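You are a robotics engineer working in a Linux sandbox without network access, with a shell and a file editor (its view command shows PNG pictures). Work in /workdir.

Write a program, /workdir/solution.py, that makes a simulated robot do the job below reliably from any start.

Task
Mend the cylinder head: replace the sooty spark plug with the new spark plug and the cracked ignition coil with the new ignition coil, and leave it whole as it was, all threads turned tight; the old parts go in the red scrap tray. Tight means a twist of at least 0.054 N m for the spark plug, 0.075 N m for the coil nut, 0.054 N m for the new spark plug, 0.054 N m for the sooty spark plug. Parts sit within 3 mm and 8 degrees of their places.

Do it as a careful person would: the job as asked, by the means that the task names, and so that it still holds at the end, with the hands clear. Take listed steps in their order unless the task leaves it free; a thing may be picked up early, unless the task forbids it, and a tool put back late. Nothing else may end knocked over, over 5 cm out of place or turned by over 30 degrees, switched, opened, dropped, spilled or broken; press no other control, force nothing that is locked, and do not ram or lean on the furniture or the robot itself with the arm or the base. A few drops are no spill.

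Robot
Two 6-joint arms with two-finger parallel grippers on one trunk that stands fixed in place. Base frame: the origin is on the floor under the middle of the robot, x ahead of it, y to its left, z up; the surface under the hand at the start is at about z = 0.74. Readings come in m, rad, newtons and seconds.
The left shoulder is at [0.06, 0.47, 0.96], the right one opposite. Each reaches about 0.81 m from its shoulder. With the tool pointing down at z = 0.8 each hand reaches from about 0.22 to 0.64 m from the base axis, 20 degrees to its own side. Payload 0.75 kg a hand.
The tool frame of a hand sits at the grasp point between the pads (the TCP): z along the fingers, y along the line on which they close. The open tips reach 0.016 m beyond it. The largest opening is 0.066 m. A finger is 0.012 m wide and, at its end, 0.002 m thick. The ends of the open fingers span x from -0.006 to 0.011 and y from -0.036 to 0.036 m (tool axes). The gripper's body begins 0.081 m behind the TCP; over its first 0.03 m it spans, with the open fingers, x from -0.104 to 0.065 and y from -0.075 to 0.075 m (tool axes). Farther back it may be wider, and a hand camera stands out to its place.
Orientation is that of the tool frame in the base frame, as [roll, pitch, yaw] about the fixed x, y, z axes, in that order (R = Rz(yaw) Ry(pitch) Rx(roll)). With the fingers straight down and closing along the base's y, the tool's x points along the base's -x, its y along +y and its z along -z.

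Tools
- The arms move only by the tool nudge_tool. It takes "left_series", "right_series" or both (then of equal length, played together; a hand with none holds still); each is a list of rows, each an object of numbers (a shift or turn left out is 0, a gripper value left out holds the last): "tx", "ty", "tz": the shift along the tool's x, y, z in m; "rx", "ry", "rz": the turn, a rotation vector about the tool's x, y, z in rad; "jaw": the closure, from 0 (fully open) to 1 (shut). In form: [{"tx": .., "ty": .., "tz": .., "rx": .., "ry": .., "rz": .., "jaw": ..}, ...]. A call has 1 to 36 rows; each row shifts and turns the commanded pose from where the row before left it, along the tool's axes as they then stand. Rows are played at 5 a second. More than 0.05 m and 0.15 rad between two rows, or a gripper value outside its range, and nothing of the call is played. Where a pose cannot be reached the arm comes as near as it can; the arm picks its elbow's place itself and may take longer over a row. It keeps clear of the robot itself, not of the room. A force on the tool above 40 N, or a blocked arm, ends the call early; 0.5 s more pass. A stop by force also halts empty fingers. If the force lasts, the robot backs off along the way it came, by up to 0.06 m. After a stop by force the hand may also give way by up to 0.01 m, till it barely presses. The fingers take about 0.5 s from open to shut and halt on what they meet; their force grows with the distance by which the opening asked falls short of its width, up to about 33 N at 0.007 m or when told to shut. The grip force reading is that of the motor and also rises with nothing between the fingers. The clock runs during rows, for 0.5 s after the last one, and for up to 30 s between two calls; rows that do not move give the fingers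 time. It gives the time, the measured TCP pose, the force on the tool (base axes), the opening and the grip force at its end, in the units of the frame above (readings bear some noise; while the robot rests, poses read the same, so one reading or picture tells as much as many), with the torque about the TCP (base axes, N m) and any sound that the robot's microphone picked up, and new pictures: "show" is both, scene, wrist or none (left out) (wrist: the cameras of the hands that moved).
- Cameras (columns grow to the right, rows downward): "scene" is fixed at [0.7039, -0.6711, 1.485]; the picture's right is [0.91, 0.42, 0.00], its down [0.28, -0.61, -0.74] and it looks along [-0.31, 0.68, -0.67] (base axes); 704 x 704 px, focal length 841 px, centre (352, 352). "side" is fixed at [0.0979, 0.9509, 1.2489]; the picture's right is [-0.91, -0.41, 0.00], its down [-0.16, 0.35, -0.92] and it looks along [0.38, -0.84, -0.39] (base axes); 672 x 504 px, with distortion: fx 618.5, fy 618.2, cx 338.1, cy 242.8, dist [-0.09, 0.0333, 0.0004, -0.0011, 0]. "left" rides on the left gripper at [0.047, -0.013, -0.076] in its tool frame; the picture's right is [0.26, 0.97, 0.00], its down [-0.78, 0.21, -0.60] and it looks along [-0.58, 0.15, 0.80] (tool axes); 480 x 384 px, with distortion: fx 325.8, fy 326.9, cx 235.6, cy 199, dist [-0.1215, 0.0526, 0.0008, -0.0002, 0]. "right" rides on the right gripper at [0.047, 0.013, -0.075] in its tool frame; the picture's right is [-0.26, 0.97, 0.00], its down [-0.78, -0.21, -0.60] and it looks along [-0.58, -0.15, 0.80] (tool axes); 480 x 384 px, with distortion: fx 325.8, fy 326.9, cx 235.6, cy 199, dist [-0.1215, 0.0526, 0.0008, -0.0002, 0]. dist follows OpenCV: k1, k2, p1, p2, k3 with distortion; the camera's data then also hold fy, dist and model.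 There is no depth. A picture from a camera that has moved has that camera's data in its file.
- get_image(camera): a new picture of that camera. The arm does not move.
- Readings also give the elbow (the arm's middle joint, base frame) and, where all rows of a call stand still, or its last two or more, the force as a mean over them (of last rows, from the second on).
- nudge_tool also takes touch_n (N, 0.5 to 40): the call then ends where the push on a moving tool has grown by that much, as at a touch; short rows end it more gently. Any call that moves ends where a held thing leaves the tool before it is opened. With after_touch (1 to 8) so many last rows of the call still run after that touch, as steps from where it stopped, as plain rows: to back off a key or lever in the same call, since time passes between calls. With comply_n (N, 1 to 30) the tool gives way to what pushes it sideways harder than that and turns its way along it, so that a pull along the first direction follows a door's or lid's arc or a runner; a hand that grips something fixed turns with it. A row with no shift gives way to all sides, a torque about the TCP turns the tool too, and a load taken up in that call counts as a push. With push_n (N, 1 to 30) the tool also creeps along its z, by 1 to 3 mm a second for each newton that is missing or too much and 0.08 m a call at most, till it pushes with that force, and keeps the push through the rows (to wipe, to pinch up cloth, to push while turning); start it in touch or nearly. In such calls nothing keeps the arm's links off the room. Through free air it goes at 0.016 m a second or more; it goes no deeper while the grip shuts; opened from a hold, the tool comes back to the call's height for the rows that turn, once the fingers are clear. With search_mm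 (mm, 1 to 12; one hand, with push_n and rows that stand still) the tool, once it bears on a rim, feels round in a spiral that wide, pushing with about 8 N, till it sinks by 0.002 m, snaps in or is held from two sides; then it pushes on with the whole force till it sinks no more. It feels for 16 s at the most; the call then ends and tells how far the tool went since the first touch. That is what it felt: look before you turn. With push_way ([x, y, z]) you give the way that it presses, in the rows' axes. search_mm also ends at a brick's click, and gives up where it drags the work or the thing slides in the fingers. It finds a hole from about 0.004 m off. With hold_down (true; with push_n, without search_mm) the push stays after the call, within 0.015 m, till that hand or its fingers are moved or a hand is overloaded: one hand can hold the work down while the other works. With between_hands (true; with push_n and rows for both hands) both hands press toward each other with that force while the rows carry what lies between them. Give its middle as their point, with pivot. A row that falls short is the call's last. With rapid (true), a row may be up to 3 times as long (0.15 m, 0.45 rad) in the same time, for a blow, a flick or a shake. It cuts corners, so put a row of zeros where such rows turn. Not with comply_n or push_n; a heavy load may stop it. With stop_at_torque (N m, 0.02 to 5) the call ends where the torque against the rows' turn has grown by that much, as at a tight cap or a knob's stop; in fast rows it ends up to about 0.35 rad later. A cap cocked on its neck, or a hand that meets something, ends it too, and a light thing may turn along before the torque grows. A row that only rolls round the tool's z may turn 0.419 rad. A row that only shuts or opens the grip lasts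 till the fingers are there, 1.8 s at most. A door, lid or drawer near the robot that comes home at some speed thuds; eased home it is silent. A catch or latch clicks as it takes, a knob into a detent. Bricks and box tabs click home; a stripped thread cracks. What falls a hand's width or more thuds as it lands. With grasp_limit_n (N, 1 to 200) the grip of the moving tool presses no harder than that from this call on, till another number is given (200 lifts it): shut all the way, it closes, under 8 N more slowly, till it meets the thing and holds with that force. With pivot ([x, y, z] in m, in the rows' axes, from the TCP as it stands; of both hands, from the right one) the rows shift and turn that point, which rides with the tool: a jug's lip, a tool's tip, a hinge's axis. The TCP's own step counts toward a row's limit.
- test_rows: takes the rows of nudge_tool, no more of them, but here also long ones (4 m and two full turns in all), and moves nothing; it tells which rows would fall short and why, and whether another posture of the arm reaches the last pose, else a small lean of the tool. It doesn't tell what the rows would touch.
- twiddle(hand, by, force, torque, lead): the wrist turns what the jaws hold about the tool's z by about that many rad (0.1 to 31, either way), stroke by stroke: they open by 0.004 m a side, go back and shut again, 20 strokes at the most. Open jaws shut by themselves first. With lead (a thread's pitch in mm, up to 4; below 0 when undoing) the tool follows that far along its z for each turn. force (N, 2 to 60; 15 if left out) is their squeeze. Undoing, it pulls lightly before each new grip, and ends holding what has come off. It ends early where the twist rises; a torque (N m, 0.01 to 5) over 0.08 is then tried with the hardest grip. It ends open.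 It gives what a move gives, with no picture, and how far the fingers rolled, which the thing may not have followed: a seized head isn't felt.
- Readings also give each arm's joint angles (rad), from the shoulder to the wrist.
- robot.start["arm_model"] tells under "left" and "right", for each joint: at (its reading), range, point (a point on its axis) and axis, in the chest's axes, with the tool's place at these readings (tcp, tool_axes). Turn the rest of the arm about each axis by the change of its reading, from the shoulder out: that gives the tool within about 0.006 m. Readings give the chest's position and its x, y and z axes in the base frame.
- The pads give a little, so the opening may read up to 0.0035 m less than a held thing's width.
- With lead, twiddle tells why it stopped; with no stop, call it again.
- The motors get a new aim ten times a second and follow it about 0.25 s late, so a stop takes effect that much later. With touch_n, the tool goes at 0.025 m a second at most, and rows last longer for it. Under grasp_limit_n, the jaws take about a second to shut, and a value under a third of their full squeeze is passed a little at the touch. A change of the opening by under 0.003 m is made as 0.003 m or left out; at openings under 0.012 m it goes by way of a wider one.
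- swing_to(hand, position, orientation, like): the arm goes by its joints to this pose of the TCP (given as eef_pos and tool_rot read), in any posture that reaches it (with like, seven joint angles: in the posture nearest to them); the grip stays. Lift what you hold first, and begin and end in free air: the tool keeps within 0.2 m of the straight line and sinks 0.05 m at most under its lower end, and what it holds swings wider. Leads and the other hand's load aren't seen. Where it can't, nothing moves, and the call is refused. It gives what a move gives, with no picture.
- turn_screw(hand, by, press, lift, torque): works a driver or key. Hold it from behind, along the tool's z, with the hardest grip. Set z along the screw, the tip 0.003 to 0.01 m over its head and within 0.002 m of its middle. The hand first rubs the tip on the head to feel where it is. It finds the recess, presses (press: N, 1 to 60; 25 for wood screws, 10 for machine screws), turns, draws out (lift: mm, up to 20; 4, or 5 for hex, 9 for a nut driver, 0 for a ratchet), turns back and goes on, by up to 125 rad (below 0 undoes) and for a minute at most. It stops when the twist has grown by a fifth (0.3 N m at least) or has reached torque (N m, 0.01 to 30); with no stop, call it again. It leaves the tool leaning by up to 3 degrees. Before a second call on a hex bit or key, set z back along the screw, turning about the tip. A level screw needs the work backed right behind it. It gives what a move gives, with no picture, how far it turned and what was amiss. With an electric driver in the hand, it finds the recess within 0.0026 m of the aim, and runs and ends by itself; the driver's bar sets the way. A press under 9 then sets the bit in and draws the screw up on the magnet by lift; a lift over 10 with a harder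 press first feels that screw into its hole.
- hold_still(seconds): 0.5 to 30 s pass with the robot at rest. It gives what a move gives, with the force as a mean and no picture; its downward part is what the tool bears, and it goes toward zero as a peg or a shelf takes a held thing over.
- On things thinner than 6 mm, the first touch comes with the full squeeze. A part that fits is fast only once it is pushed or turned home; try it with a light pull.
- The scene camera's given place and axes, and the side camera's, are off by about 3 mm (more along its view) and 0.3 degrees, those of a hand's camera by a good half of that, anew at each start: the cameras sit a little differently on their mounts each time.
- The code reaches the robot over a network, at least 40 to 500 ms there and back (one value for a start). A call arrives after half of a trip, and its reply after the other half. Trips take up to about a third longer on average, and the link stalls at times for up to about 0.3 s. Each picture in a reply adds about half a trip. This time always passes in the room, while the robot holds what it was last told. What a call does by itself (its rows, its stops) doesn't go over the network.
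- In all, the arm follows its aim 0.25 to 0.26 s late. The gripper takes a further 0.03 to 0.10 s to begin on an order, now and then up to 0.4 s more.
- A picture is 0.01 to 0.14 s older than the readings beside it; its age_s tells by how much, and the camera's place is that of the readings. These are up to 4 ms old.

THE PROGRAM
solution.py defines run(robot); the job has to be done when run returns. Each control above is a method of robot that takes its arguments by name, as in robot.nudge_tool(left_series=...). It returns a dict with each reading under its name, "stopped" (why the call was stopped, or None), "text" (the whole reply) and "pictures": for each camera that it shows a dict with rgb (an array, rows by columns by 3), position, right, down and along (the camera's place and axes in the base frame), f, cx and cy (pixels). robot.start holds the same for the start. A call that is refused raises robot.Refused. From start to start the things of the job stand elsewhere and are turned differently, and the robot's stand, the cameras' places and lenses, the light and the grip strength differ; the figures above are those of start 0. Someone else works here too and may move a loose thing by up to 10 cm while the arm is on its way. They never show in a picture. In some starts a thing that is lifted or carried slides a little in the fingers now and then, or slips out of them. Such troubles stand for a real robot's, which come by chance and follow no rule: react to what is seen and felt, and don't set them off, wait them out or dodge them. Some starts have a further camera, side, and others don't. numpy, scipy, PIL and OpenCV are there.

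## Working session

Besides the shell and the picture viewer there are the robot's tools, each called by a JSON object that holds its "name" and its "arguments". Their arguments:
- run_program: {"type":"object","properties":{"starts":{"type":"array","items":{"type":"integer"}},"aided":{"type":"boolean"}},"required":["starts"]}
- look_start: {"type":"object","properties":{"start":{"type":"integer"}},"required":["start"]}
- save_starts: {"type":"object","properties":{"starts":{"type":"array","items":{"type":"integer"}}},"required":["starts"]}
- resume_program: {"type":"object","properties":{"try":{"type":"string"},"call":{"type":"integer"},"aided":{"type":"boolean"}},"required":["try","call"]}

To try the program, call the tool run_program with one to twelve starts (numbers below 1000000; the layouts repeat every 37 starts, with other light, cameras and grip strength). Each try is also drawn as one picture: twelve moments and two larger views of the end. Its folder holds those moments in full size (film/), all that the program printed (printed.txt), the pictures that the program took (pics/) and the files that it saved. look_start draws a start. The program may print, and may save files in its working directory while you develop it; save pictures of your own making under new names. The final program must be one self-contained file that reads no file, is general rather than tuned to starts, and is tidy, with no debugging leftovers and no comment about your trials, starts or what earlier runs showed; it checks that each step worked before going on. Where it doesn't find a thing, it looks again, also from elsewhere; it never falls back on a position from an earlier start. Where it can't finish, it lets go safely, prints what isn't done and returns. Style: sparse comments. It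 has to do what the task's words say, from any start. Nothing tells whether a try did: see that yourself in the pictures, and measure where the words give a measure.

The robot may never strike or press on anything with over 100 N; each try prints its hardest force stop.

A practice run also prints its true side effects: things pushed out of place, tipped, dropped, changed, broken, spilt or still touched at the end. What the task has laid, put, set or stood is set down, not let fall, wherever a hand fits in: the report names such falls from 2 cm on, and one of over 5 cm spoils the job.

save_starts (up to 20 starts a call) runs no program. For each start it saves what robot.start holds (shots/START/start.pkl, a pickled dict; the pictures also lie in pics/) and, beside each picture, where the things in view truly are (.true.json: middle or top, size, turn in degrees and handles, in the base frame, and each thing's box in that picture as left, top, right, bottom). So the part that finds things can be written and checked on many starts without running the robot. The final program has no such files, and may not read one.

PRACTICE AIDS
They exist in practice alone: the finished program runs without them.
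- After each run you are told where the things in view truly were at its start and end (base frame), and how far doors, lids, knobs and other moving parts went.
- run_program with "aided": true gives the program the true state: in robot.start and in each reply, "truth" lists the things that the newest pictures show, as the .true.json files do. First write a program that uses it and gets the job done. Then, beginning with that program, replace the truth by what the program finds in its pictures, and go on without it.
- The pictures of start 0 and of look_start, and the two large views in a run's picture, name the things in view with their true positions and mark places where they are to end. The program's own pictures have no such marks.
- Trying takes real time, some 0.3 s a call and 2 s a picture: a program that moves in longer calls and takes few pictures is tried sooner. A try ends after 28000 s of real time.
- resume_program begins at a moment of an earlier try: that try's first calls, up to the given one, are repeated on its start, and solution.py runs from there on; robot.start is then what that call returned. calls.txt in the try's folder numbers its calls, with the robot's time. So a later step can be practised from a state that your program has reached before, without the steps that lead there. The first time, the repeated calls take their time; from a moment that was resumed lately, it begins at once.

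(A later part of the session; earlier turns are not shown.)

```bash
cd /workdir && cat src/d_survey.py src/e_search.py
```

```text
# How a threaded part is worked: its way along the thread, the turn of a stroke, the strokes of a call, the opening for
# the way back, the turns between readings of the torque before and after it rises, and the torque that counts as tight.
Thread = collections.namedtuple("Thread", "travel sweep batch gap coarse fine tight")
PITCH = 1.25 * MM

# What parts of one kind share: the seat, the grip from above and its width, the thread, the directions that may point down
# when one lies loose, other holds (place, turns about the axis or None for any, width), and the tilt from which it stands up.
Kind = collections.namedtuple("Kind", "seat grip width thread rests holds steady")
NUT = Kind(NUT_SEAT, (0, 0, 20.5), 13, Thread(7 * MM, 62 * DEG, 4, 19 * MM, 15.5 * DEG, 4 * DEG, 0.125),
           [-Z, Z, (0, 0.97, 0.22)], [((0, 0, 4), None, 15)], 45 * DEG)
PLUG = Kind(PLUG_SEAT, (0, 0, 67), 10.4, Thread(6.25 * MM, 300 * DEG, 1, 15.5 * MM, 50 * DEG, 15 * DEG, 0.075),
            [X], [((0, 0, 46), None, 10.4), ((0, 0, 24), None, 14.5)], 6 * DEG)
COIL = Kind(COIL_SEAT, (-3, 0, -6), 30, None,
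            [Z, -Z, (-0.92, 0, -0.38)] + [(x, side * y, z) for side in (1, -1) for x, y, z in ((0, 1, -0.05), (-0.44, 0.87, -0.23), (0.42, 0.82, -0.38))],
            [((0, 0, -11), (0, 180), 30), ((-6.7, 0, -12.5), (90, 270), 49), ((0, 0, -50), None, 21)], 6 * DEG)


class Part:
    """A loose part. Its pose is in the work frame, or in the tool's while it is held. Its tint is a range of hue, saturation and brightness."""

    def __init__(self, name, kind, solids, tint, home=None, scrap=False):
        self.name, self.kind, self.solids, self.shape = name, kind, solids, Shape(solids)
        self.tint, self.home, self.scrap = tint, home, scrap
        self.seat, self.thread, self.width = kind.seat, kind.thread, kind.width * MM
        self.grip = downward(np.array(kind.grip) * MM, np.pi)
        self.pose, self.place = kind.seat, "head" if home is None else "block"

    @property
    def middle(self):
        return apply(self.pose, self.shape.middle)


class Survey:
    """Where things are, and the looks that tell it."""

    def __init__(self, robot):
        self.right, self.left = Arm(robot, "right"), Arm(robot, "left")
        self.right.other, self.left.other = self.left, self.right
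        self.nut = Part("coil nut", NUT, nut_solids(), [(33, 65), (0.25, 1), (0.3, 9)])
        self.old_coil = Part("cracked ignition coil", COIL, coil_solids(False), [(8, 35), (0.2, 1), (0, 9)], scrap=True)
        self.old_plug = Part("sooty spark plug", PLUG, plug_solids(False), [(10, 55), (0.15, 1), (0, 9)], scrap=True)
        self.new_coil = Part("new ignition coil", COIL, coil_solids(bare=True), [(-180, 180), (0, 1), (0, 0.55)], COIL_IN_BLOCK)
        self.new_plug = Part("new spark plug", PLUG, plug_solids(), [(-180, 180), (0, 0.3), (0, 9)], PLUG_IN_BLOCK)
        self.parts = [self.nut, self.old_coil, self.old_plug, self.new_plug, self.new_coil]
        self.base = self.block = self.tray = None

    def head(self):
        return Shape(head_solids() + [solid for part in self.parts if part.place == "head" for solid in placed(part.solids, part.pose)])

    def spares(self):
        return Shape(block_solids() + [solid for part in self.parts if part.place == "block" for solid in placed(part.solids, part.home)])

    def scene(self, but=None):
        """The known things with their poses."""
        fixed = [(self.head(), np.eye(4)), (self.spares(), self.block), (Shape(tray_solids()), self.tray), (Shape(stand_solids()), self.base)]
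        return fixed + [(part.shape, part.pose) for part in self.parts if part.place in ("bench", "tray") and part is not but]

    def from_base(self, *point):
        return apply(self.base, point)

    def to_base(self, points):
        return apply(inv(self.base), points)

    def in_block(self, part):
        pose = self.block @ part.home
        return frame(pose[:3, 3], np.pi * Z) if part.kind is PLUG else pose

    def on_seat(self, part, height=0.0, yaw=0.0):
        """The pose of a part above its seat; a threaded one is turned from the middle of the hand's strokes."""
        if part.kind is PLUG:
            yaw += self.right.solve(downward((0, 0, 0.125)), Arm.USUAL)[5] - np.pi
        return raised(part.seat, height) @ frame(turn=yaw * Z)

    def stand_by(self, arm):
        side = 1 if arm is self.left else -1
        goal = downward(self.from_base(0.33, side * 0.44, 1.06), -side * 0.3)
        if length(arm.miss(goal)[:3]) > 0.03:
            arm.travel(goal, pace=0.04)

    def see_head(self, arm=None, **options):
        arm = arm or self.right
        return arm.learn(lambda e: inv(arm.pose_at(arm.q, e) @ arm.mount_at(e)), arm.view(), self.head(), arm.in_hand(), **options)

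    def find_head(self):
        arm = self.right
        self.left.go(downward((0.3, 0.46, 1.08), -0.3), pace=0.04)
        arm.go(downward((0.36, -0.42, 1.05)), pace=0.04)
        arm.calibrate()
        for x, y in ((0.34, -0.14), (0.38, -0.22), (0.3, -0.05), (0.42, -0.3)):
            arm.go(downward((x, y, 1.05)), pace=0.04, show="wrist")
            view = arm.view()
            hue, saturation, _ = hues(view)
            best = None
            for patch in blobs((hue > 9) & (hue < 27) & (saturation > 0.45), 150)[:4]:
                spot = arm.on_plane(view, patch.mean(0), 0.895)
                for yaw in np.array([0, -15, 15, -30, 30]) * DEG:
                    pose = inv(arm.camera) @ frame(spot - 0.155 * Z, yaw * Z)
                    fit = Fit(view, self.head(), pose, spread((20, 20, 10), (4, 4, 8)), arm.in_hand(), search=20, reach=12)
                    if fit.count > 300 and (best is None or fit.quality > best.quality):
                        best = fit
                    if best and best.quality > 0.6:
                        break
            if best and best.quality > 0.55:
                found = arm.camera @ best.pose
                top = apply(found, 0.15 * Z)
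                arm.base = inv(frame(top - 0.15 * Z, rotvec(found) * Z))
                self.see_head(start=best.pose, reach=3)
                return
        raise Trouble("the cylinder head was not found")

    def survey_head(self):
        arm = self.right
        for at, yaw in (((-0.05, 0.02, 0.24), -40), ((-0.03, -0.03, 0.21), 85), ((-0.04, -0.01, 0.2), 30)):
            arm.go(downward(at, yaw * DEG), show="wrist")
            self.see_head(search=16)
        turn = frame(turn=(heading(arm.base) + arm.errors[11] + arm.errors[0]) * Z)
        self.base = frame(arm.pose[:3, 3] - apply(turn, arm.reading[:3, 3])) @ turn

    def ready_left(self):
        """Tie the left arm to the work frame by views of the head."""
        arm = self.left
        arm.calibrate()
        arm.base = self.base
        good = 0
        for x, y, yaw in ((0.33, 0.2, -60), (0.3, 0.12, -20), (0.36, 0.12, -95), (0.3, 0.15, -50)):
            arm.go(downward(self.from_base(x, y, 1.02), yaw * DEG), pace=0.04, show="wrist")
            good += self.see_head(arm, search=16 if good else 40, reach=5 if good else 12, least=0.55).quality >= 0.55
            if good == 2:
                return
        raise Trouble("the left camera did not find the head")

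    def see_block(self):
        """Look for the block in the present view; True where it was found."""
        arm = self.right
        if self.block is not None:
            fit = arm.see(self.spares(), self.block, spread((4, 4, 3), (0.6, 0.6, 3)), reach=10)
            if fit.quality > 0.55 and fit.count > 100:
                self.block = fit.pose
                return True
        hue, saturation, value = hues(arm.view())
        wood = (hue > 22) & (hue < 45) & (saturation > 0.3)
        pose, share = arm.footprint(wood, value < 0.4, BLOCK_HALF + 0.002, 0.02)
        if share < 0.3:
            return False
        fits = [arm.see(self.spares(), pose @ frame(turn=yaw * Z), spread((10, 10, 4), (0.7, 0.7, 6)), search=12, reach=10) for yaw in (0, np.pi)]
        fit = max(fits, key=lambda fit: fit.quality)
        if fit.quality > 0.5 and fit.count > 100:
            self.block = fit.pose
        return self.block is fit.pose

    def find_block(self):
        for x, y, yaw in ((0.27, -0.3, 0), (0.3, -0.42, 0), (0.3, -0.2, 0), (0.4, -0.35, 0), (0.25, -0.1, 80), (0.42, -0.48, 0)):
            self.right.travel(downward(self.from_base(x, y, 1.04), yaw * DEG), pace=0.04, show="wrist")
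            if self.see_block():
                return
        raise Trouble("the spares block was not found")

    def see_tray(self, known=None):
        hue, saturation, value = hues(self.left.view())
        return self.left.footprint((np.abs(hue + 2) < 14) & (saturation > 0.25), value < 0.4, TRAY_HALF, TRAY_RIM, known)

    def find_tray(self):
        """Look from afar for a hint of the tray, then from above it."""
        arm, hint = self.left, self.tray
        lookouts = [(0.3, 0.33, -50), (0.27, 0.3, 0), (0.36, 0.4, -80), (0.28, 0.18, 0), (0.42, 0.3, -90)]
        offsets = [((-0.04, 0.05, 0.22), -50), ((-0.06, 0, 0.26), 0), ((0, 0.07, 0.26), -90), ((0.03, 0.05, 0.26), -120)]
        for attempt in range(9):
            poses = [] if hint is None else [downward(hint[:3, 3] + shift, yaw * DEG) for shift, yaw in offsets]
            poses = [pose for pose in poses if arm.posture(pose) is not None and self.to_base(pose[:3, 3])[0] > 0.23]
            x, y, yaw = lookouts[attempt % len(lookouts)]
            arm.travel(poses[attempt // 2 % len(poses)] if poses else downward(self.from_base(x, y, 1.04), yaw * DEG), pace=0.04, show="wrist")
            pose, share = self.see_tray()
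            if share > (0.5 if poses and length(pose[:3, 3] - hint[:3, 3]) < 0.03 else 0.9):
                self.tray = pose
                return
            hint = pose if share > 0.2 else None
        raise Trouble("the scrap tray was not found")

    def height_of(self, part, station, highest):
        """How far above a station the part shows in the right camera, or None where it does not show."""
        place, part.place = part.place, "lost"
        scene, part.place = self.scene(), place
        turns = (0, 20, 40) if part.kind is NUT else (0,)
        fits = [self.right.see(part.shape, raised(station, height) @ frame(turn=turn * DEG * Z), spread((0.4, 0.4, 2), (1, 1, 6)), scene)
                for height in np.arange(0, highest, 0.003) for turn in turns]
        best = max(fits, key=lambda fit: fit.quality)
        return best.pose[2, 3] - station[2, 3] if best.quality > 0.5 else None


def is_clear(pose, points, scene, margin=0.0):
    """Whether points of the hand keep off the bench and its things, the more so the farther they are from the fingertips."""
    wanted = margin + 0.0008 + 0.06 * (FINGERTIP - points[:, 2]).clip(0, 0.15)
    points = apply(pose, points)
    return (points[:, 2] > wanted).all() and all((shape.distance(apply(inv(at), points)) > wanted).all() for shape, at in scene)


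def first_hit(eye, ray, scene):
    """How far a ray goes till it meets a thing or the bench."""
    return min([eye[2] / -ray[2]] + [shape.cast(apply(inv(at), eye), (ray @ at[:3, :3])[None])[0][0] for shape, at in scene])


def resting(down):
    """The turn that makes a direction point down."""
    down = unit(np.array(down, float))
    across = unit(np.cross(down, Y if abs(down[1]) < 0.5 else X))
    return frame(turn=np.array([across, np.cross(across, down), -down]))


class Search(Survey):
    """Finding a part that is not where it should be."""

    def vantages(self, target, *distances):
        """Arms and poses from which a hand camera has a clear sight of a place."""
        scene = self.scene()
        arms = [(self.right, 1), (self.left, -1)][::1 if self.to_base(target)[1] < 0.1 else -1]
        for distance, (arm, side), yaw in itertools.product(distances, arms, (20, 85, -45, 135, -100)):
            hand, mount = downward((0, 0, 0), side * yaw * DEG), arm.mount_at(arm.errors)
            ray = (hand @ mount)[:3, :3] @ unit(np.array([0, -0.3, 1]))
            eye = target - distance * ray
            pose = frame(eye - apply(hand, mount[:3, 3])) @ hand
            if (self.to_base(pose[:3, 3])[0] > 0.22 and first_hit(eye, ray, scene) > distance - 0.02
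                    and is_clear(pose, hand_points(Arm.OPEN), scene, 0.015) and arm.posture(pose) is not None):
                yield arm, pose

    def look_from(self, arm, pose):
        self.stand_by(arm.other)
        arm.travel(pose, gap=Arm.OPEN, pace=0.04, show="wrist")
        if arm is self.right:
            self.see_block()

    def patches(self, arm, part, scene):
        """Patches of a part's tint that stand out from a level face in the present view, each with that face's height."""
        view, camera = arm.view(), arm.camera
        grid = np.stack(np.meshgrid(*[np.arange(0, size, 2) for size in view.size]), -1)
        depth, thing, solid, _ = view.render(arm.in_hand() + arm.in_view(scene), grid.reshape(-1, 2))
        rays = view.ray(grid) @ camera[:3, :3].T
        depth = np.minimum(depth.reshape(grid.shape[:2]), camera[2, 3] / np.maximum(-rays[..., 2], 0.05))
        hits = camera[:3, 3] + rays * depth[..., None]
        label = (100 * thing + solid).reshape(depth.shape).astype(np.float32)
        plain = cv2.morphologyEx(label, cv2.MORPH_GRADIENT, np.ones((5, 5), np.uint8)) == 0
        plain &= (np.abs(hits[..., 2:] - LEVELS).min(-1) < 0.001) & (outside(self.to_base(hits)[..., :2], (0.2, -0.7), (0.68, 0.7)) < 0)
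        ground = cv2.medianBlur(view.rgb, 121).astype(float)
        mask = length(view.smooth - ground) > 0.22 * (ground.mean(2) + 30)
        for channel, (low, high) in zip(hues(view), part.tint):
            mask &= (channel >= low) & (channel <= high)
        mask = cv2.morphologyEx((mask[::2, ::2] & plain).astype(np.uint8), cv2.MORPH_CLOSE, np.ones((3, 3), np.uint8))
        size, found = np.sort(np.ptp(part.shape.points, axis=0))[1:].prod(), []
        for patch in blobs(mask, 6):
            columns, rows = patch.astype(int).T
            if 0.06 < ((2 * depth[rows, columns] / view.focal[0]) ** 2).sum() / size < 2.5:
                found.append((2 * patch, np.median(hits[rows, columns, 2])))
        return found

    def fit_loose(self, arm, part, pose, scene):
        """Fit a part that lies flat near a pose or, where that fits much better, leans on something."""
        pivot = frame(apply(pose, part.shape.middle))
        slack = 0.1 if tilt(pose) < DEG else 2.5
        flat, leaning = (arm.see(part.shape, pose, hinged(pose, pivot, cov), scene, search=14, reach=6)
                         for cov in (spread((6, 6, 0.2), (slack, slack, 8)), spread((6, 6, 4), 12)))
        return leaning if leaning.quality > flat.quality + 0.15 else flat

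    def spot(self, arm, part, near, radius):
        """Fits of a part to the patches within a radius of a place in the present view, the best first."""
        view, camera, scene, hand, found = arm.view(), arm.camera, self.scene(part), arm.in_hand(), []
        patches = [(length(arm.on_plane(view, patch.mean(0), floor)[:2] - near[:2]), patch, floor) for patch, floor in self.patches(arm, part, scene)]
        for _, patch, floor in sorted((entry for entry in patches if entry[0] < radius), key=lambda entry: -len(entry[1]))[:5]:
            trials = []
            for down, yaw in itertools.product(part.kind.rests, np.arange(0, 360, 12) * DEG):
                turn = frame(turn=yaw * Z) @ resting(down) @ frame(-part.shape.middle)
                height = floor - apply(turn, part.shape.points)[:, 2].min()
                pose = inv(camera) @ frame(arm.on_plane(view, patch.mean(0), height)) @ turn
                outline = Outline(view, part.shape, pose, hand)
                if len(outline.point) >= 12:
                    shifted, score = outline.best_shift(pose, 30)
                    middle = arm.on_plane(view, view.pixel(apply(shifted, part.shape.middle)), height)
                    trials.append((score, frame(middle) @ turn))
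            fits = [self.fit_loose(arm, part, pose, scene) for _, pose in sorted(trials, key=lambda trial: -trial[0])[:6]]
            for fit in fits:
                covered = view.render([(part.shape, inv(camera) @ fit.pose)], patch)[1] == 0
                fit.quality *= min(1, 0.3 + covered.mean())
            found += sorted(fits, key=lambda fit: -fit.quality)[:1]
        return sorted(found, key=lambda fit: -fit.quality)

    def accept(self, part, pose):
        """Take a pose as that of a loose part."""
        if tilt(pose) < 8 * DEG:
            turn = heading(pose)
            if part.kind is NUT:
                turn = np.pi + (turn + 30 * DEG) % (60 * DEG) - 30 * DEG
            pose = frame(pose[:3, 3], turn * Z)
        part.pose = pose
        in_tray = outside(apply(inv(self.tray), part.middle)[:2], -TRAY_HALF, TRAY_HALF) < -0.012
        part.place = "tray" if in_tray and apply(pose, part.shape.points)[:, 2].min() < 0.02 else "bench"

    def refit(self, arm, part):
        """Look for a loose part close to where it was; True where it was found."""
        fit = self.fit_loose(arm, part, part.pose, self.scene(part))
        if fit.quality > 0.5:
            self.accept(part, fit.pose)
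        return fit.quality > 0.5

    def at_station(self, part):
        """Whether a part that was lost over its seat or over its hole in the block stands there."""
        stations = [("head", self.on_seat(part), self.see_head)]
        if part.home is not None:
            stations.append(("block", self.in_block(part), self.see_block))
        for place, station, look in stations:
            if length(station[:2, 3] - part.pose[:2, 3]) < 0.025:
                self.look_from(self.right, raised(station @ part.grip, 0.05))
                look()
                station = station if place == "head" else self.in_block(part)
                height = self.height_of(part, station, 0.03 if part.kind is COIL else 0.012)
                if height is not None:
                    part.pose, part.place = raised(station, max(height, 0)), place
                    return True
        return False

    def locate(self, part):
        """Search for a part, outwards from where it was last known."""
        part.place = "lost"
        if self.at_station(part):
            return
        last = part.middle * [1, 1, 0] + 0.3 * Z
        last -= first_hit(last, -Z, self.scene()) * Z
        grid = [self.from_base(x, y, 0) * [1, 1, 0] for x in (0.26, 0.39, 0.52) for y in np.arange(-0.55, 0.56, 0.22)]
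        doubtful = []
        for target, count in [(last, 2)] + [(point, 1) for point in sorted(grid, key=lambda point: length(point - last))]:
            for arm, pose in itertools.islice(self.vantages(target, 0.36), count):
                self.look_from(arm, pose)
                for guess in [apply(fit.pose, part.shape.middle) for fit in self.spot(arm, part, target, 0.4)[:2] if fit.quality > 0.42]:
                    if sum(length(guess - place) < 0.02 for place in doubtful) < 2 and self.confirm(part, guess):
                        return
                    doubtful.append(guess)
        raise Trouble("the %s was not found" % part.name)

    def confirm(self, part, guess):
        for arm, pose in itertools.islice(self.vantages(guess, 0.19, 0.25, 0.31), 2):
            self.look_from(arm, pose)
            fits = self.spot(arm, part, guess, 0.04)
            if fits and fits[0].quality > 0.55:
                self.accept(part, fits[0].pose)
                return True
        return False
```

```bash
cd /workdir && cat src/f_handling.py
```

```text
Grasp = collections.namedtuple("Grasp", "pose width")


class Handling(Search):
    """Taking loose parts up and putting them down."""

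    def grasps(self, part):
        """Ways to take a part as it lies, each with a cost and a key that like grasps share."""
        level = np.arctan2(part.pose[2, 1], part.pose[2, 0]) / DEG
        for index, (at, turns, width) in enumerate(part.kind.holds):
            for turn, swing in itertools.product(turns or level + np.arange(0, 360, 15), range(-180, 180, 10)):
                pose = downward(np.array(at) * MM, turn * DEG) @ frame(turn=swing * DEG * Y) @ frame((-0.003, 0, 0.0055 - FINGERTIP))
                tool = part.pose @ pose
                lean = np.pi - tilt(tool)
                if lean < 52 * DEG:
                    yield lean ** 2 + abs(tool[2, 1]) + 0.05 * index, (index, swing), Grasp(pose, width * MM)

    def can_take(self, arm, part, grasp, scene):
        pose, hand = part.pose @ grasp.pose, hand_points(grasp.width + 0.014)
        hover = backed(pose, 0.03)
        return (part.shape.distance(apply(grasp.pose, hand_points(grasp.width + 0.003))).min() > 0
                and all(is_clear(backed(pose, way), hand, [(part.shape, part.pose)] + scene) for way in (0, 0.01, 0.02, 0.03))
                and all(is_clear(raised(start, way), hand, scene) for start in (pose, hover) for way in (0.02, 0.05, 0.09))
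                and all(arm.posture(goal) is not None for goal in (pose, hover, raised(hover, 0.1))))

    def leans(self, part, hold):
        """Leans of the hand at which a part so held may be let go, the best first, each with a cost."""
        options = []
        for lean in np.arange(-70, 71, 10) * DEG:
            pose = downward((0, 0, 0)) @ frame(turn=lean * Y) @ hold
            if part.scrap:
                cost = 20 * (apply(pose, part.shape.middle)[2] - apply(pose, part.shape.points)[:, 2].min())
            else:
                cost = tilt(pose) if tilt(pose) < part.kind.steady else 3 + 2 * abs(tilt(pose) - 95 * DEG)
            options.append((cost + 0.5 * lean ** 2, lean))
        return sorted(options)

    def spots(self, arm, part, upright, scene):
        """Where an arm may put a part: in the tray, in the block, where the other arm can take it, or beside the head."""
        if part.scrap and arm is self.left:
            spots = apply(self.tray, [(0, y, TRAY_FLOOR) for y in (0.035, -0.035)])
            others = [other.middle for other in self.parts if other.place == "tray"]
            return sorted(spots, key=lambda spot: -sum(length(spot - other) for other in others))
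        if part.kind is PLUG and upright and not part.scrap:
            return [self.in_block(part)[:3, 3]] * (arm is self.right)
        passing = part.scrap or arm is self.left
        grid = np.array(list(itertools.product(np.arange(0.24, 0.47, 0.02), np.arange(-0.5, 0.11, 0.02), [0])))
        spots = apply(self.base, grid) * [1, 1, 0]
        room = np.min([grid[:, 0] - 0.21] + [shape.distance(apply(inv(at), spots + 0.002 * Z)) for shape, at in scene], axis=0)
        away = 0.3 * np.abs(grid[:, 1]) if passing else 0.1 * length(spots) + (spots[:, 1] > -0.1)
        return spots[np.argsort(away - room.clip(max=0.08))[[0, 3, 9, 20]]]

    def placing(self, arm, part, hold, gap, lean, scene):
        """A tool pose of this lean that puts a part down in a clear place, or None."""
        tool = downward((0, 0, 0)) @ frame(turn=lean * Y)
        upright = tilt(tool @ hold) < 6 * DEG
        if upright:
            tool = frame(turn=np.cross((tool @ hold)[:3, 2], Z)) @ tool
        hand, points = hand_points(gap + 0.016), apply(tool @ hold, part.shape.points)
        tool = frame(-np.r_[(points.min(0) + points.max(0))[:2] / 2, points[:, 2].min()]) @ tool
        lifts = [lift for lift in (0, 0.002, 0.004) if is_clear(raised(tool, lift), hand, [])]
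        yaws = np.array([0, 30, -30, 60, -60, 90, -90, 120, -120, 150, -150, 180]) - 50 * (arm is self.left)
        for spot, yaw in itertools.product(self.spots(arm, part, upright, scene), yaws * DEG) if lifts else ():
            pose = frame(spot + (lifts[0] + 0.0002) * Z, yaw * Z) @ tool
            goals = pose, backed(pose, 0.03), raised(pose, 0.04), raised(pose, 0.1)
            if all(is_clear(goal, hand, scene) and arm.posture(goal) is not None for goal in goals):
                return pose
        return None

    def plan(self, arm, part):
        """The grasp by which an arm can best take a part up and put it down again, or None."""
        scene, grasps = self.scene(part), list(self.grasps(part))
        options = [(cost + more, index, lean) for index, (cost, _, grasp) in enumerate(grasps) for more, lean in self.leans(part, inv(grasp.pose))]
        takes, fruitless = {}, set()
        for _, index, lean in sorted(options):
            _, key, grasp = grasps[index]
            if (key, lean) in fruitless:
                continue
            if index not in takes:
                takes[index] = self.can_take(arm, part, grasp, scene)
            if takes[index]:
                if self.placing(arm, part, inv(grasp.pose), grasp.width, lean, scene) is not None:
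                    return grasp
                fruitless.add((key, lean))
        return None

    def reach_for(self, arm, grip, gap, look, hover):
        """Bring the open fingers round a part, steered by what the camera shows on the way."""
        arm.travel(backed(grip(), hover), gap=gap, show="wrist")
        for _ in range(6):
            look()
            if length((inv(arm.pose) @ grip())[:2, 3]) < 0.005:
                arm.trim(backed(grip(), hover - 0.002), across=1, along=4)
                if arm.move(grip(), pace=0.007) and arm.force[2] < 6:
                    return arm.trim(grip())
                arm.go(backed(arm.pose, 0.01))
            goal = backed(grip(), hover)
            (arm.go if length(arm.miss(goal)[:3]) < 0.03 else arm.travel)(goal, show="wrist")
        raise Trouble("the fingers did not get round a part")

    def pick(self, arm, part, grasp):
        """Take up a part from the block or from where it lies."""
        def grip():
            return (self.in_block(part) if part.place == "block" else part.pose) @ grasp.pose

        def look():
            if part.place != "block":
                return self.refit(arm, part)
            if not self.see_block():
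                self.find_block()
                arm.travel(raised(grip(), 0.07), show="wrist")
                return self.see_block()
            return True

        arm.travel(raised(backed(grip(), 0.03), 0.05), gap=Arm.OPEN, pace=0.04, show="wrist")
        if not look():
            raise Trouble("the %s is not where it was" % part.name)
        self.reach_for(arm, grip, grasp.width + (0.024 if part.place == "block" else 0.014), look, hover=0.03)
        part.pose = grip() @ inv(grasp.pose)
        if not arm.take(part, grasp.width):
            raise Trouble("the fingers missed the " + part.name)
        arm.go(raised(arm.pose, 0.045), pace=0.008)

    def put_down(self, arm):
        """Set the held part down where it belongs for now."""
        part = arm.held
        to_tray = part.scrap and arm is self.left

        def choose():
            scene = self.scene()
            for _, lean in self.leans(part, part.pose):
                pose = self.placing(arm, part, part.pose, arm.gap, lean, scene)
                if pose is not None:
                    return pose
            raise Trouble("there is no room to put the %s down" % part.name)

        for _ in range(3):
            if to_tray:
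                self.find_tray()
            arm.travel(raised(choose(), 0.09), pace=0.04, show="wrist")
            if not to_tray or self.see_tray(self.tray)[0] is self.tray:
                break
        if arm is self.right:
            self.see_block()
        arm.see_held()
        goal = choose()
        in_block = part.kind is PLUG and not part.scrap and tilt(goal @ part.pose) < DEG
        arm.travel(raised(goal, 0.03))
        if in_block:
            arm.trim(raised(goal, 0.03), along=3)
        above = arm.lower(goal, early=0.026 if in_block else 0.012)
        if above is None or above > 0.017:
            raise Trouble("the %s did not come to rest where it should" % part.name)
        arm.release("tray" if to_tray else "bench")
        if not to_tray:
            self.accept(part, raised(part.pose, -above))
        arm.go(backed(arm.pose, 0.03), raised(backed(arm.pose, 0.03), 0.02), pace=0.015, show="wrist")

    def recover(self, part):
        """After a mishap: free the hands, find the part, and bring it to where its step can begin again."""
        for arm in (self.left, self.right):
            arm.back_off()
        taker = self.left if part.scrap else self.right
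        for _ in range(5):
            for arm in (self.left, self.right):
                if arm.held:
                    self.stand_by(arm.other)
                    self.put_down(arm)
            if part.scrap and part.place == "tray":
                return
            self.locate(part)
            if part.place in ("head", "block") or (part.scrap and part.place == "tray"):
                return
            if not part.scrap and tilt(part.pose) < DEG and self.can_take(taker, part, Grasp(part.grip, part.width), self.scene(part)):
                return
            arm, grasp = taker, self.plan(taker, part)
            if grasp is None:
                arm, grasp = taker.other, self.plan(taker.other, part)
            if grasp is None:
                raise Trouble("the %s lies where the hands cannot take it" % part.name)
            self.stand_by(arm.other)
            self.pick(arm, part, grasp)
        raise Trouble("the %s could not be set right" % part.name)
```

```bash
cd /workdir && cat src/g_job.py
```

```text
class Job(Handling):
    """The steps of the repair."""

    def lifts(self):
        """Pull lightly at what the fingers grip; False where it holds fast."""
        arm = self.right
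        start = arm.pose
        for height in (0.005, 0.009):
            if not arm.move(raised(start, height), pace=0.003, feel=True) or arm.force[2] < -8.5:
                arm.ease()
                return False
        return True

    def wind_back(self, part, height, way):
        """Open the fingers and set them for the next stroke; way is 1 for tightening and -1 for undoing."""
        arm, thread = self.right, part.thread
        part.pose = self.on_seat(part, height, way * thread.sweep / 2)
        middle = arm.solve(self.on_seat(part, height) @ part.grip, Arm.USUAL)[5]
        arm.spin([arm.opening(thread.gap)] + arm.roll(middle - way * thread.sweep / 2 - arm.q[5]), show="wrist")
        self.see_head()
        arm.trim(part.pose @ part.grip, across=0.8, along=1.4)

    def strokes(self, part, way, count):
        """Turn a part by so many strokes. The fingers end shut."""
        arm, thread = self.right, part.thread
        stroke = [arm.opening(0)] + arm.roll(way * thread.sweep)
        arm.spin((stroke + [arm.opening(thread.gap)] + arm.roll(-way * thread.sweep)) * (count - 1) + stroke)

    def misgrip(self, part):
        """By how much the fingers should rise, where the opening shows them on a flange or over the part."""
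        if self.right.gap < part.width - 0.003:
            return -0.002
        return 0.001 * (self.right.gap > part.width + 0.0014)

    def withdraw(self, height, **options):
        """Rise, and bring the wrist back from the end of its range."""
        arm = self.right
        arm.go(raised(arm.pose, height), pace=0.015)
        arm.spin(arm.roll(-arm.q[5] * (abs(arm.q[5]) > 1.5)) or [{}], **options)

    def unscrew(self, part):
        arm, thread = self.right, part.thread
        rise, height, misses = PITCH * thread.sweep / (2 * np.pi), min(part.pose[2, 3] - part.seat[2, 3], thread.travel), 0
        grip = self.on_seat(part, height) @ part.grip
        self.reach_for(arm, lambda: grip, thread.gap + 0.002, self.see_head, hover=0.018 if part.kind is NUT else 0.028)
        for _ in range(round(2 * thread.travel / rise / thread.batch) + 12):
            self.wind_back(part, height, -1)
            count = int(np.clip((thread.travel - height) / rise - 0.5, 0, thread.batch))
            self.strokes(part, -1, max(count, 1))
            height = np.clip(height + max(count, 1) * rise + self.misgrip(part), -0.002, thread.travel + 0.001)
            misses = (misses + 1) * (not arm.grips(part.width))
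            if misses > 4:
                break
            if count == 0 and not misses:
                in_hand = inv(arm.pose) @ self.on_seat(part, thread.travel, thread.sweep / 2)
                if self.lifts() and arm.grips(part.width):
                    part.pose = arm.pose @ in_hand
                    arm.hold(part)
                    arm.go(raised(arm.pose, 0.015), pace=0.008)
                    return self.withdraw(0.03)
                arm.jaw(thread.gap)
        raise Trouble("the %s did not come off its thread" % part.name)

    def carry_over(self, goal, hover, ahead):
        """Bring the held part over its place, steered by the camera."""
        arm = self.right
        arm.travel(raised(goal(), hover + 0.012), show="wrist")
        for _ in range(3):
            self.see_head()
            arm.see_held([(self.head(), np.eye(4))])
            if length(arm.miss(raised(goal(), hover))[:3]) < 0.005:
                break
            arm.go(raised(goal(), hover), pace=0.008, show="wrist")
        arm.trim(raised(goal(), hover), across=0.6, along=2.5, ahead=ahead)

    def start_thread(self, part):
        """Set the held part on its thread and turn till it holds against a pull. Returns its height above the seat."""
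        arm, thread = self.right, part.thread
        yaw, turn = (thread.sweep / 2, thread.sweep) if part.kind is NUT else (0, thread.sweep / 2)
        for shift in np.array([0, 0, 2.5, -2.5]) * MM:
            def goal():
                return self.on_seat(part, thread.travel, yaw) @ inv(part.pose) @ frame(shift * X)

            self.carry_over(goal, 0.008, part.pose[2, 3])
            if arm.lower(goal(), early=0.002, late=0.014) is not None:
                arm.press(7)
                arm.spin(arm.roll(turn, 0.3))
                gap, in_hand = arm.gap, part.pose
                arm.give_up("head")
                if not self.lifts() or arm.gap < gap - 0.002:
                    return thread.travel - PITCH * turn / (2 * np.pi)
                part.pose = arm.pose @ in_hand
                arm.hold(part)
                arm.spin(arm.roll(-turn))
        raise Trouble("the %s did not take on its thread" % part.name)

    def feel_seat(self, part):
        """One stroke in short turns; True where three readings running show the part tight."""
        arm, thread = self.right, part.thread
        rows, turned, torques = [arm.opening(0)], 0.0, []
        while turned < thread.sweep - 1e-6 or (torques and turned < thread.sweep + 5 * thread.fine):
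            turn = thread.fine if torques else min(thread.coarse, thread.sweep - turned)
            arm.spin(rows + arm.roll(turn, 0.2) + [{}])
            rows, turned = [], turned + turn
            torques = torques + [arm.torque()] if arm.torque() > 0.055 and arm.grips(part.width) else []
            if len(torques) >= 3 and np.mean(torques[-3:]) >= thread.tight:
                return True
        return False

    def tighten(self, part, height):
        arm, thread = self.right, part.thread
        rise, offset, misses = PITCH * thread.sweep / (2 * np.pi), 0.0, 0
        for _ in range(round(2 * thread.travel / rise / thread.batch) + 8):
            self.wind_back(part, max(height, 0) + offset, 1)
            count = int(np.clip(height / rise - 0.2, 0, thread.batch))
            if count:
                self.strokes(part, 1, count)
            elif self.feel_seat(part):
                return arm.jaw(thread.gap)
            height -= max(count, 1) * rise
            offset = np.clip(offset + self.misgrip(part), -0.006, 0.004)
            misses = (misses + 1) * (not arm.grips(part.width))
            if misses > 4:
                break
        raise Trouble("the %s did not come tight" % part.name)

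    def pull_coil(self, coil):
        arm = self.right
        self.reach_for(arm, lambda: coil.pose @ coil.grip, 0.046, self.see_head, hover=0.03)
        if not arm.take(coil, coil.width):
            raise Trouble("the fingers missed the " + coil.name)
        start = arm.pose
        arm.move(raised(start, 0.025), pace=0.004)
        arm.go(raised(start, 0.05), pace=0.008)
        if arm.force[2] < -8:
            arm.release("head")
            raise Trouble("the %s holds fast" % coil.name)

    def push_coil(self, coil):
        """Set the held coil on the plug and push till it snaps home."""
        arm = self.right

        def goal():
            return COIL_SEAT @ inv(coil.pose)

        for _ in range(3):
            self.carry_over(goal, 0.038, 0.06)
            if not arm.move(raised(goal(), 0.016), pace=0.005, show="wrist") or arm.force[2] > 6:
                continue
            self.see_head()
            arm.trim(raised(goal(), 0.015), along=2, ahead=0.02)
            above = arm.lower(raised(goal(), 0.001), early=0.01)
            heard = "snap" in arm.reply["text"]
            for force in (12, 17, 22, 26) if above is not None and above < 0.005 else ():
                if heard or not arm.press(force):
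                    break
                heard = "snap" in arm.reply["text"]
            if heard or "snap" in arm.reply["text"]:
                return arm.release("head")
        raise Trouble("the %s did not snap home" % coil.name)

    def hand_over(self, part):
        """Pass the right hand's part to the left one, which takes it crosswise."""
        right, left = self.right, self.left
        at, short = ((0, 0, -0.045), 0.004) if part.kind is COIL else ((0, 0, 0.027), 0.007)
        offer = downward(self.from_base(0.3, 0, 0.97), 0, 45 * DEG * X) @ frame(-apply(part.pose, at))
        right.travel(downward((min(offer[0, 3], -0.06), 0, 0.25)))
        right.go(offer, show="wrist")
        right.see_held()

        def grip(pose):
            return backed(downward(apply(pose, at), -90 * DEG, -45 * DEG * X), short)

        pose = right.pose @ part.pose
        left.go(backed(grip(pose), 0.08), backed(grip(pose), 0.035), gap=Arm.OPEN, show="wrist")
        both = Shape(part.solids + placed(finger_solids(right.gap), inv(part.pose)))
        fit = left.see(both, pose, spread(4, 1.5), search=20, reach=8)
        if fit.quality > 0.5:
            pose = fit.pose
        left.go(grip(pose), pace=0.01)
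        left.trim(grip(pose), across=1.5, along=2)
        left.jaw(0)
        if left.gap < 0.005:
            raise Trouble("the left hand missed the " + part.name)
        right.give_up("hand")
        part.pose = pose
        left.hold(part)
        right.jaw(part.width + 0.016)
        right.go(backed(right.pose, 0.05), pace=0.02)

    def take_out(self, part):
        (self.unscrew if part.thread else self.pull_coil)(part)

    def remove(self, part):
        """Take a part off the head: the nut goes on the bench, the old parts go in the tray."""
        if part.place != "head":
            return
        self.stand_by(self.left)
        self.take_out(part)
        if part.scrap:
            self.hand_over(part)
            self.put_down(self.left)
            self.stand_by(self.left)
        else:
            self.put_down(self.right)
            if not self.refit(self.right, part) or tilt(part.pose) > DEG:
                raise Trouble("the nut does not stand where it was put")

    def install(self, part):
        self.stand_by(self.left)
        if part.place == "head":
            self.take_out(part)
        else:
            self.pick(self.right, part, Grasp(part.grip, part.width))
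        if part.thread:
            self.tighten(part, self.start_thread(part))
        else:
            self.push_coil(part)
        part.pose = part.seat
        self.withdraw(0.04, show="wrist")
        self.see_head()
        if (self.height_of(part, part.seat, 0.01) or 0) > 0.0025:
            raise Trouble("the %s sits too high" % part.name)

    def insist(self, step, part):
        """Do a step, and after each mishap recover and do it again."""
        for attempt in range(7):
            try:
                if attempt:
                    self.recover(part)
                return step(part)
            except Trouble as trouble:
                print("Mishap:", trouble)
        raise Trouble("the %s could not be dealt with" % part.name)

    def leave(self):
        """Put down what is held and take the hands away."""
        for arm in (self.left, self.right):
            try:
                if arm.held:
                    self.put_down(arm)
            except Trouble as trouble:
                print("Mishap:", trouble)
            try:
                if arm.held:
                    arm.lower(arm.pose, late=0.25)
                    arm.release("lost")
                arm.back_off()
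                if self.base is not None:
                    self.stand_by(arm)
            except Trouble as trouble:
                print("Mishap:", trouble)


def run(robot):
    job = Job(robot)
    steps = [(job.remove, part) for part in (job.nut, job.old_coil, job.old_plug)]
    steps += [(job.install, part) for part in (job.new_plug, job.new_coil, job.nut)]
    try:
        for look in (job.find_head, job.survey_head, job.find_block, job.ready_left, job.find_tray):
            look()
        while steps:
            job.insist(*steps[0])
            steps.pop(0)
        print("Done: the new spark plug and coil are fitted, the threads are tight, and the old parts lie in the tray.")
    except Trouble as trouble:
        print("Stopped: %s. Not done: %s." % (trouble, ", ".join("%s the %s" % (step.__name__, part.name) for step, part in steps)))
    job.leave()
```

```bash
cd /workdir && cat dev/harness.py dev/x.py dev/dry.py dev/dr.sh dev/st.py dev/lib.py dev/pl.py dev/m.py
```

```text
import pickle as _pk, os as _os, time as _tm, traceback as _tb, sys as _sys
np.set_printoptions(precision=1, suppress=True, linewidth=200)
_LOG=[]; _N=[0]; _F=open('trace.txt','a'); _PIC=[]; _O=[None]; _LAST={}
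def T(*a): print(*a,file=_F,flush=True)
def mm(T_): return np.r_[T_[:3,3]/MM]
def tilt(T_): return np.array([T_[0,2],T_[1,2]])/DEG
def _truth(r):
    out=[]
    if _O[0] is None: return out
    for t in r.get('truth',[]):
        if 'centre' not in t or t['name'] in('spark plug','ignition coil'): continue
        c=(np.array(t['centre'])-_O[0])/MM
        if t['name']=='coil nut' and abs(c[2]-146)<2 and min(abs(c[1]-60),abs(c[1]-142))<2: continue
        k=''.join(w[0] for w in t['name'].split()).upper();v=f"{c[0]:.0f},{c[1]:.0f},{c[2]:.0f} y{t['yaw']:.0f} t{t['tilt']}"
        if _LAST.get(k)!=v: out.append(f'{k}<{v}>')
        _LAST[k]=v
    return out
class Spy:
    def __init__(s,robot): s._r=robot; s.start=robot.start; s.Refused=robot.Refused
    def __getattr__(s,n):
        def f(**k):
            _N[0]+=1
            r=getattr(s._r,n)(**k); _LOG.append((_N[0],n,k,r))
            extra=[l[:90] for l in r['text'].split('\n') if l and not l.startswith(('time_s','left_','right_','chest','right joints','left joints','stops so','head pan','taken','picture'))]
            sd='left' if 'left_series' in k or 'left' in k.values() else 'right'
            fr=_sys._getframe();who=[]
            while fr:
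                if isinstance(fr.f_locals.get('self'),Job): who.append(fr.f_code.co_name)
                fr=fr.f_back
            kk=' '.join(f'{len(b)}r' if 'series' in a else f'{a[:5]}={b}' for a,b in k.items() if b is not False and a not in('show','hand','camera'))
            if 'time_s' in r: T(f"#{_N[0]} {r['time_s']:.0f}s {sd[0].upper()} {who[0] if who else ''} {n[:2] if n!='nudge_tool' else ''} {kk} g{r[sd+'_finger_gap']*1e3:.1f} F{np.round(r.get(sd+'_mean force',r[sd+'_wrist_force'])).astype(int)} T{r[sd+'_ft_torque'][2]}"+(f" z{r[sd+'_eef_pos'][2]*1e3-740:.1f} r{r[sd+'_joint angles'][6]:.2f}" if any('rz' in w and len(w)==1 for w in k.get(sd+'_series',[])) else ''),*extra,*_truth(r))
            else: T(f'#{_N[0]} pic',*_truth(r))
            return r
        return f
def _overlay(view,fit):
    k=2;im=(255*(cv2.resize(view.rgb[...,::-1],None,fx=k,fy=k,interpolation=cv2.INTER_CUBIC)/255.)**0.7).astype(np.uint8)
    key=view.rgb[::40,::40].tobytes()
    if _PIC and _PIC[0]==key: im=_PIC[1]
    o=fit.outline;off,st,_=o.match(fit.pose,1.5)
    for u,a,s in zip(o.project(fit.pose)[0],off,st):
        cv2.circle(im,tuple(np.round(((u+0.5)*k-0.5)*16).astype(int)),14,(0,255,0) if s>0.3 and abs(a)<0.9 else (0,0,255),-1,cv2.LINE_AA,4)
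    _PIC[:]=[key,im];_os.makedirs('ov',exist_ok=True);cv2.imwrite(f'ov/{_N[0]:03d}.jpg',im)
_fi=Fit.__init__
def _fit(s,view,shape,prior,cov,*a,**k):
    _fi(s,view,shape,prior,cov,*a,**k)
    if s.count:
        if s.quality>0.3 or not k.get('search'): _overlay(view,s)
        T(f'    fit{len(shape.planes)} n{s.count} q{s.quality:.2f} d',twist(inv(prior)@s.pose)/([MM]*3+[DEG]*3))
Fit.__init__=_fit
_mv=Arm.move
def _move(s,*g,**k):
    ok=_mv(s,*g,**k);T('    at',mm(s.pose),'miss',mm(s.pose)-mm(g[-1]),f'{length(rotvec(s.pose@inv(g[-1])))/DEG:.1f}');return ok
Arm.move=_move
_tw=Arm.twisting
def _twisting(s):
    v=_tw(s);T(f'    twisting {v[0]:.3f} {v[1]:.2f}');return v
Arm.twisting=_twisting
_sh=Arm.see_held
def _held(s,*a):
    v=_sh(s,*a);T('    in hand',v,mm(s.held.pose),tilt(s.held.pose));return v
Arm.see_held=_held
_lo=Arm.lower
def _lower(s,*a,**k):
    v=_lo(s,*a,**k);T('    lowered',None if v is None else round(v/MM,1));return v
Arm.lower=_lower
_tr=Arm.trim
def _trim(s,g,**k):
    n=_N[0];_tr(s,g,**k);h=frame(k.get('ahead',0)*Z);T('    trim',_N[0]-n,'miss',mm(s.pose@h)-mm(g@h),f'{length(rotvec(s.pose@inv(g)))/DEG:.1f}','band',s.band[:,0]*1e3,s.band[:,1])
Arm.trim=_trim
_fp=Arm.footprint
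def _foot(s,*a):
    p,sh=_fp(s,*a);T('    footprint',mm(p),f'{heading(p)/DEG:.0f} {sh:.2f}');return p,sh
Arm.footprint=_foot
class _P(_pk.Pickler):
    def persistent_id(s,o): return 'robot' if isinstance(o,Spy) else o.__name__ if isinstance(o,type) and globals().get(o.__name__) is o and o.__name__ in('Job','Arm','Part','Shape','Thread') else None
def checkpoint(job,name):
    _P(open(f'ck_{name}.pkl','wb')).dump((_N[0],_O[0],job));T('CHECKPOINT',name,_N[0])
def begin(robot,ck=None):
    robot=Spy(robot)
    if ck is None:
        h=[t for t in robot.start.get('truth',[]) if t['name']=='cylinder head']
        _O[0]=np.array(h[0]['centre'])-[.022,.082,.074] if h else None
        T(*_truth(robot.start))
        return Job(robot)
    class U(_pk.Unpickler):
        def persistent_load(s,i): return robot if i=='robot' else globals()[i]
    _N[0],_O[0],job=U(open('/workdir/runs/'+ck,'rb')).load()
    return job
def end():
    if _sys.exc_info()[0]: T(_tb.format_exc())
    _pk.dump(_LOG,open('log.pkl','wb'))
def overtest(job):
    arm=job.right;nut=job.nut
    job.reach_for(lambda:job.on_thread(nut,0)@nut.grip,.021,job.see_head,.018)
    job.wind_back(nut,0,1)
    arm.jaw(0)
    for i in range(14): arm.spin(arm.roll(5*DEG)+[{}]);arm.twisting()
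    job.wind_back(nut,0,-1);arm.jaw(0)
    for i in range(14): arm.spin(arm.roll(-4*DEG)+[{}]);arm.twisting()
    arm.jaw(.019);job.withdraw(.04)
def run(robot):
    job=begin(robot);arm=job.right
    try:
        job.find_head()
        job.survey_head();job.find_block();job.ready_left();job.find_tray()
        checkpoint(job,'a');job.unscrew(job.nut);checkpoint(job,'b');job.park_nut()
        checkpoint(job,'c');job.pull_coil();checkpoint(job,'d');job.hand_over();job.discard()
        checkpoint(job,'e');job.unscrew(job.old_plug);checkpoint(job,'f');job.hand_over();job.discard()
        checkpoint(job,'g');job.fetch_spare(job.new_plug);job.tighten(job.new_plug,job.start_thread(job.new_plug))
        checkpoint(job,'h');job.fetch_spare(job.new_coil);job.push_coil();checkpoint(job,'i')
        job.fetch_nut();job.tighten(job.nut,job.start_thread(job.nut));checkpoint(job,'j')
        overtest(job)
    except Trouble:
        T(_tb.format_exc());print(_sys.exc_info()[1])
        for a in (job.left,job.right): a.held=None
        job.right.spin([{}]*5,show='both')
    finally: end()
"""kinematic dry run of solution.py with a dummy robot (catches typos)"""
import sys,os,pickle,numpy as np
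os.makedirs('/tmp/dry',exist_ok=True);os.chdir('/tmp/dry');open('trace.txt','w')
G={'__name__':'sol'};exec(compile(open('/workdir/solution.py').read(),'solution.py','exec'),G);globals().update({k:v for k,v in G.items() if k[0]!='_'})
import json,glob
n=int(sys.argv[1]);start=pickle.load(open(f'/workdir/shots/{n}/start.pkl','rb'))
start['truth']=json.load(open(glob.glob(f'/workdir/shots/{n}/pics/*scene*.true.json')[0]))['things']
O=np.array([t for t in start['truth'] if t['name']=='cylinder head'][0]['centre'])-[.022,.082,.074]
B=[t for t in start['truth'] if t['name']=='spares block'][0];BP=frame((*(B['centre']-O)[:2],0),(B['yaw']+90)*DEG*Z)
class R:
    class Refused(Exception): pass
    def __init__(s):
        s.start=start;s.r=dict(start,text='',stopped=None);s.k={h:Arm(s,h) for h in('left','right')};s.q={h:a.q for h,a in s.k.items()}
    def get_image(s,camera): return dict(pictures=start['pictures'],text='')
    def nudge_tool(s,rapid=False,**k):
        r=dict(s.r);r['right_mean force']=r['left_mean force']=[0,0,0]
        for h,a in s.k.items():
            rows=k.get(h+'_series')
            if rows is None: continue
            assert 1<=len(rows)<=36,len(rows)
            P=a.forward(s.q[h])[0]
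            for w in rows:
                t=np.array([w.get(x,0) for x in('tx','ty','tz','rx','ry','rz')]);m=3 if rapid else 1
                assert length(t[:3])<=.05*m and (length(t[3:])<=.15*m or not t[:5].any() and abs(t[5])<=.419),t
                P=P@frame(t[:3],t[3:]);q=a.inverse(P,s.q[h]);assert q is not None,'reach';s.q[h]=q;r['time_s']+=.2
                if 'jaw' in w: r[h+'_finger_gap']=max(.066*(1-w['jaw']),getattr(s,'w',.013))
            r['time_s']+=.8;r[h+'_eef_pos']=P[:3,3];r[h+'_tool_rot']=Rotation.from_matrix(P[:3,:3]).as_euler('xyz');r[h+'_joint angles']=np.insert(s.q[h],2,0)
        s.r=r;return r
rb=R()
Arm.play=lambda s,q:np.full(6,1e-6)
def fit(s,view,shape,prior,cov,*a,**k): s.pose,s.cov,s.quality,s.count=prior,cov,.9,999
Fit.__init__=fit
def fh(s): s.left.go(downward((0.3,0.46,1.08),-0.3),pace=0.04);s.right.go(downward((0.34,-0.14,1.05)));s.right.base=frame(-O)
Job.find_head=fh
Arm.footprint=lambda s,m,d,half,h:(BP if half[1]<.08 else frame((-.043,.362,0)),.9)
Arm.grips=lambda s,w:True
Job.misgrip=lambda s,p:0
Job.see_nut=lambda s:True
lo=Arm.lower;Arm.lower=lambda s,g,**k:(s.go(g),0)[1]
Arm.press=lambda s,f:True
lf=Job.lifts
def lifts(s):
    if sys._getframe(1).f_code.co_name=='start_thread': return False
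    return lf(s)
Job.lifts=lifts
Arm.twisting=lambda s:np.array([.2,.2])
run(rb);print('time',rb.r['time_s'])
#!/bin/sh
cd /workdir; for s in "$@"; do echo "== $s" $(python3 dev/dry.py $s 2>/tmp/dry_err); grep -A1 'solution.py' /tmp/dry_err | grep -v "^--\|File" | head -4 | cut -c1-170; tail -1 /tmp/dry_err; grep -B2 Traceback /tmp/dry/trace.txt | cut -c1-150; done
import sys,re,glob,numpy as np
for d in sorted(glob.glob(f'/workdir/runs/{sys.argv[1]}_*')):
    t=open(d+'/trace.txt').read();print('==',d.split('/')[-1],' '.join(f'{a}:{b}' for a,b in re.findall(r'CHECKPOINT (\w+) (\d+)',t)))
    tr=re.findall(r'trim (\d) miss \[(.*?)\] ([\d.]+)',t);n=np.array([int(x[0]) for x in tr]);m=np.array([[float(v) for v in x[1].split()] for x in tr])
    print(' trims',np.bincount(n,minlength=7),'max miss',np.abs(m).max(0),'maxtilt',max(float(x[2]) for x in tr))
    print(' held',*[re.sub(r'\s+',' ',x).replace('[ ','[') for x in re.findall(r'in hand (.*)',t)],sep=' ; ')
    print(' lowered',*re.findall(r'lowered (.*)',t))
    print(' gaps',*re.findall(r'strokes .* g([\d.]+)',t))
    print(' lifts',*[x.split()[-1] for x in re.findall(r'lifts .* F\[(.*?)\]',t)])
    print(' foot',*re.findall(r'footprint .* ([\d.]+)\n',t),' moved',*[x for x in re.findall(r'(?:SB|RST)<.*?>',t)][2:][:0])
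import pickle,sys
exec(''.join(open('/workdir/src/'+f).read() for f in sorted(__import__('os').listdir('/workdir/src')) if f.endswith('.py')))
np.set_printoptions(precision=3,suppress=True,linewidth=200)
class Fake:
    def __init__(s,n): s.start=pickle.load(open(f'/workdir/shots/{n}/start.pkl','rb'))
exec(open('/workdir/dev/lib.py').read())
def load(run,ck):
    class U(pickle.Unpickler):
        def persistent_load(s,i): return None if i=='robot' else globals()[i]
    return U(open(f'/workdir/runs/{run}/ck_{ck}.pkl','rb')).load()[2]
def log(run): return {l[0]:l for l in pickle.load(open(f'/workdir/runs/{run}/log.pkl','rb'))}
if __name__=='__main__':
  ims=[]
  for run,k,dz in (('012_start1',168,0),('012_start1',169,0),('012_start8',167,12)):
    job=load(run,'plugover');a=job.right;r=log(run)[k][3];v=View(r['pictures']['right'])
    P=inv(a.mount_at(a.errors))@frame((0,0,(64.6+dz)*MM))@frame(turn=np.pi*X)
    s=7;x0,y0=170,85
    im=(255*(cv2.resize(v.rgb[y0:y0+130,x0:x0+110,::-1],None,fx=s,fy=s,interpolation=cv2.INTER_CUBIC)/255.)**.8).astype(np.uint8)
    for z,rr,c in((71.8,2.3,(0,0,255)),(62,5.2,(0,255,0)),(48,5.2,(255,0,0)),(34,5.2,(0,255,255)),(31,7.4,(255,0,255))):
        for u in v.pixel(apply(P,ring(0,0,z,rr,24)*MM)): cv2.circle(im,tuple(((u-[x0,y0]+.5)*s).round().astype(int)),2,c,-1)
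    ims.append(im)
  cv2.imwrite('dev/m.png',cv2.resize(np.hstack(ims),None,fx=.7,fy=.7,interpolation=cv2.INTER_AREA))
import sys,cv2,numpy as np,glob
# m.py ncol width run:call[:x0,y0,x1,y1] ...   (overlay if there is one, else raw picture)
import pickle
nc,w=int(sys.argv[1]),int(sys.argv[2]);ims=[];run=None;LG={}
for a in sys.argv[3:]:
    p=a.split(':')
    if p[0]: run=glob.glob(f'/workdir/runs/{p[0]}')[0]
    raw=p[1].endswith('r');n=int(p[1].rstrip('r'));im=None if raw else cv2.imread(f'{run}/ov/{n:03d}.jpg')
    if im is None:
        if run not in LG: LG[run]={l[0]:l for l in pickle.load(open(run+'/log.pkl','rb'))}
        im=list(LG[run][n][3]['pictures'].values())[-1]['rgb'][...,::-1];im=(255*(cv2.resize(im,None,fx=2,fy=2,interpolation=cv2.INTER_CUBIC)/255.)**.7).astype(np.uint8)
    if len(p)>2: x0,y0,x1,y1=[2*int(v) for v in p[2].split(',')];im=im[y0:y1,x0:x1]
    im=cv2.resize(im,(w,int(w*.8)),interpolation=cv2.INTER_AREA);cv2.putText(im,run[-2:]+':'+str(n),(3,14),0,.5,(0,255,255),1);ims.append(im)
while len(ims)%nc: ims.append(0*ims[0])
cv2.imwrite('/workdir/dev/m.png',np.vstack([np.hstack(ims[i:i+nc]) for i in range(0,len(ims),nc)]))
```

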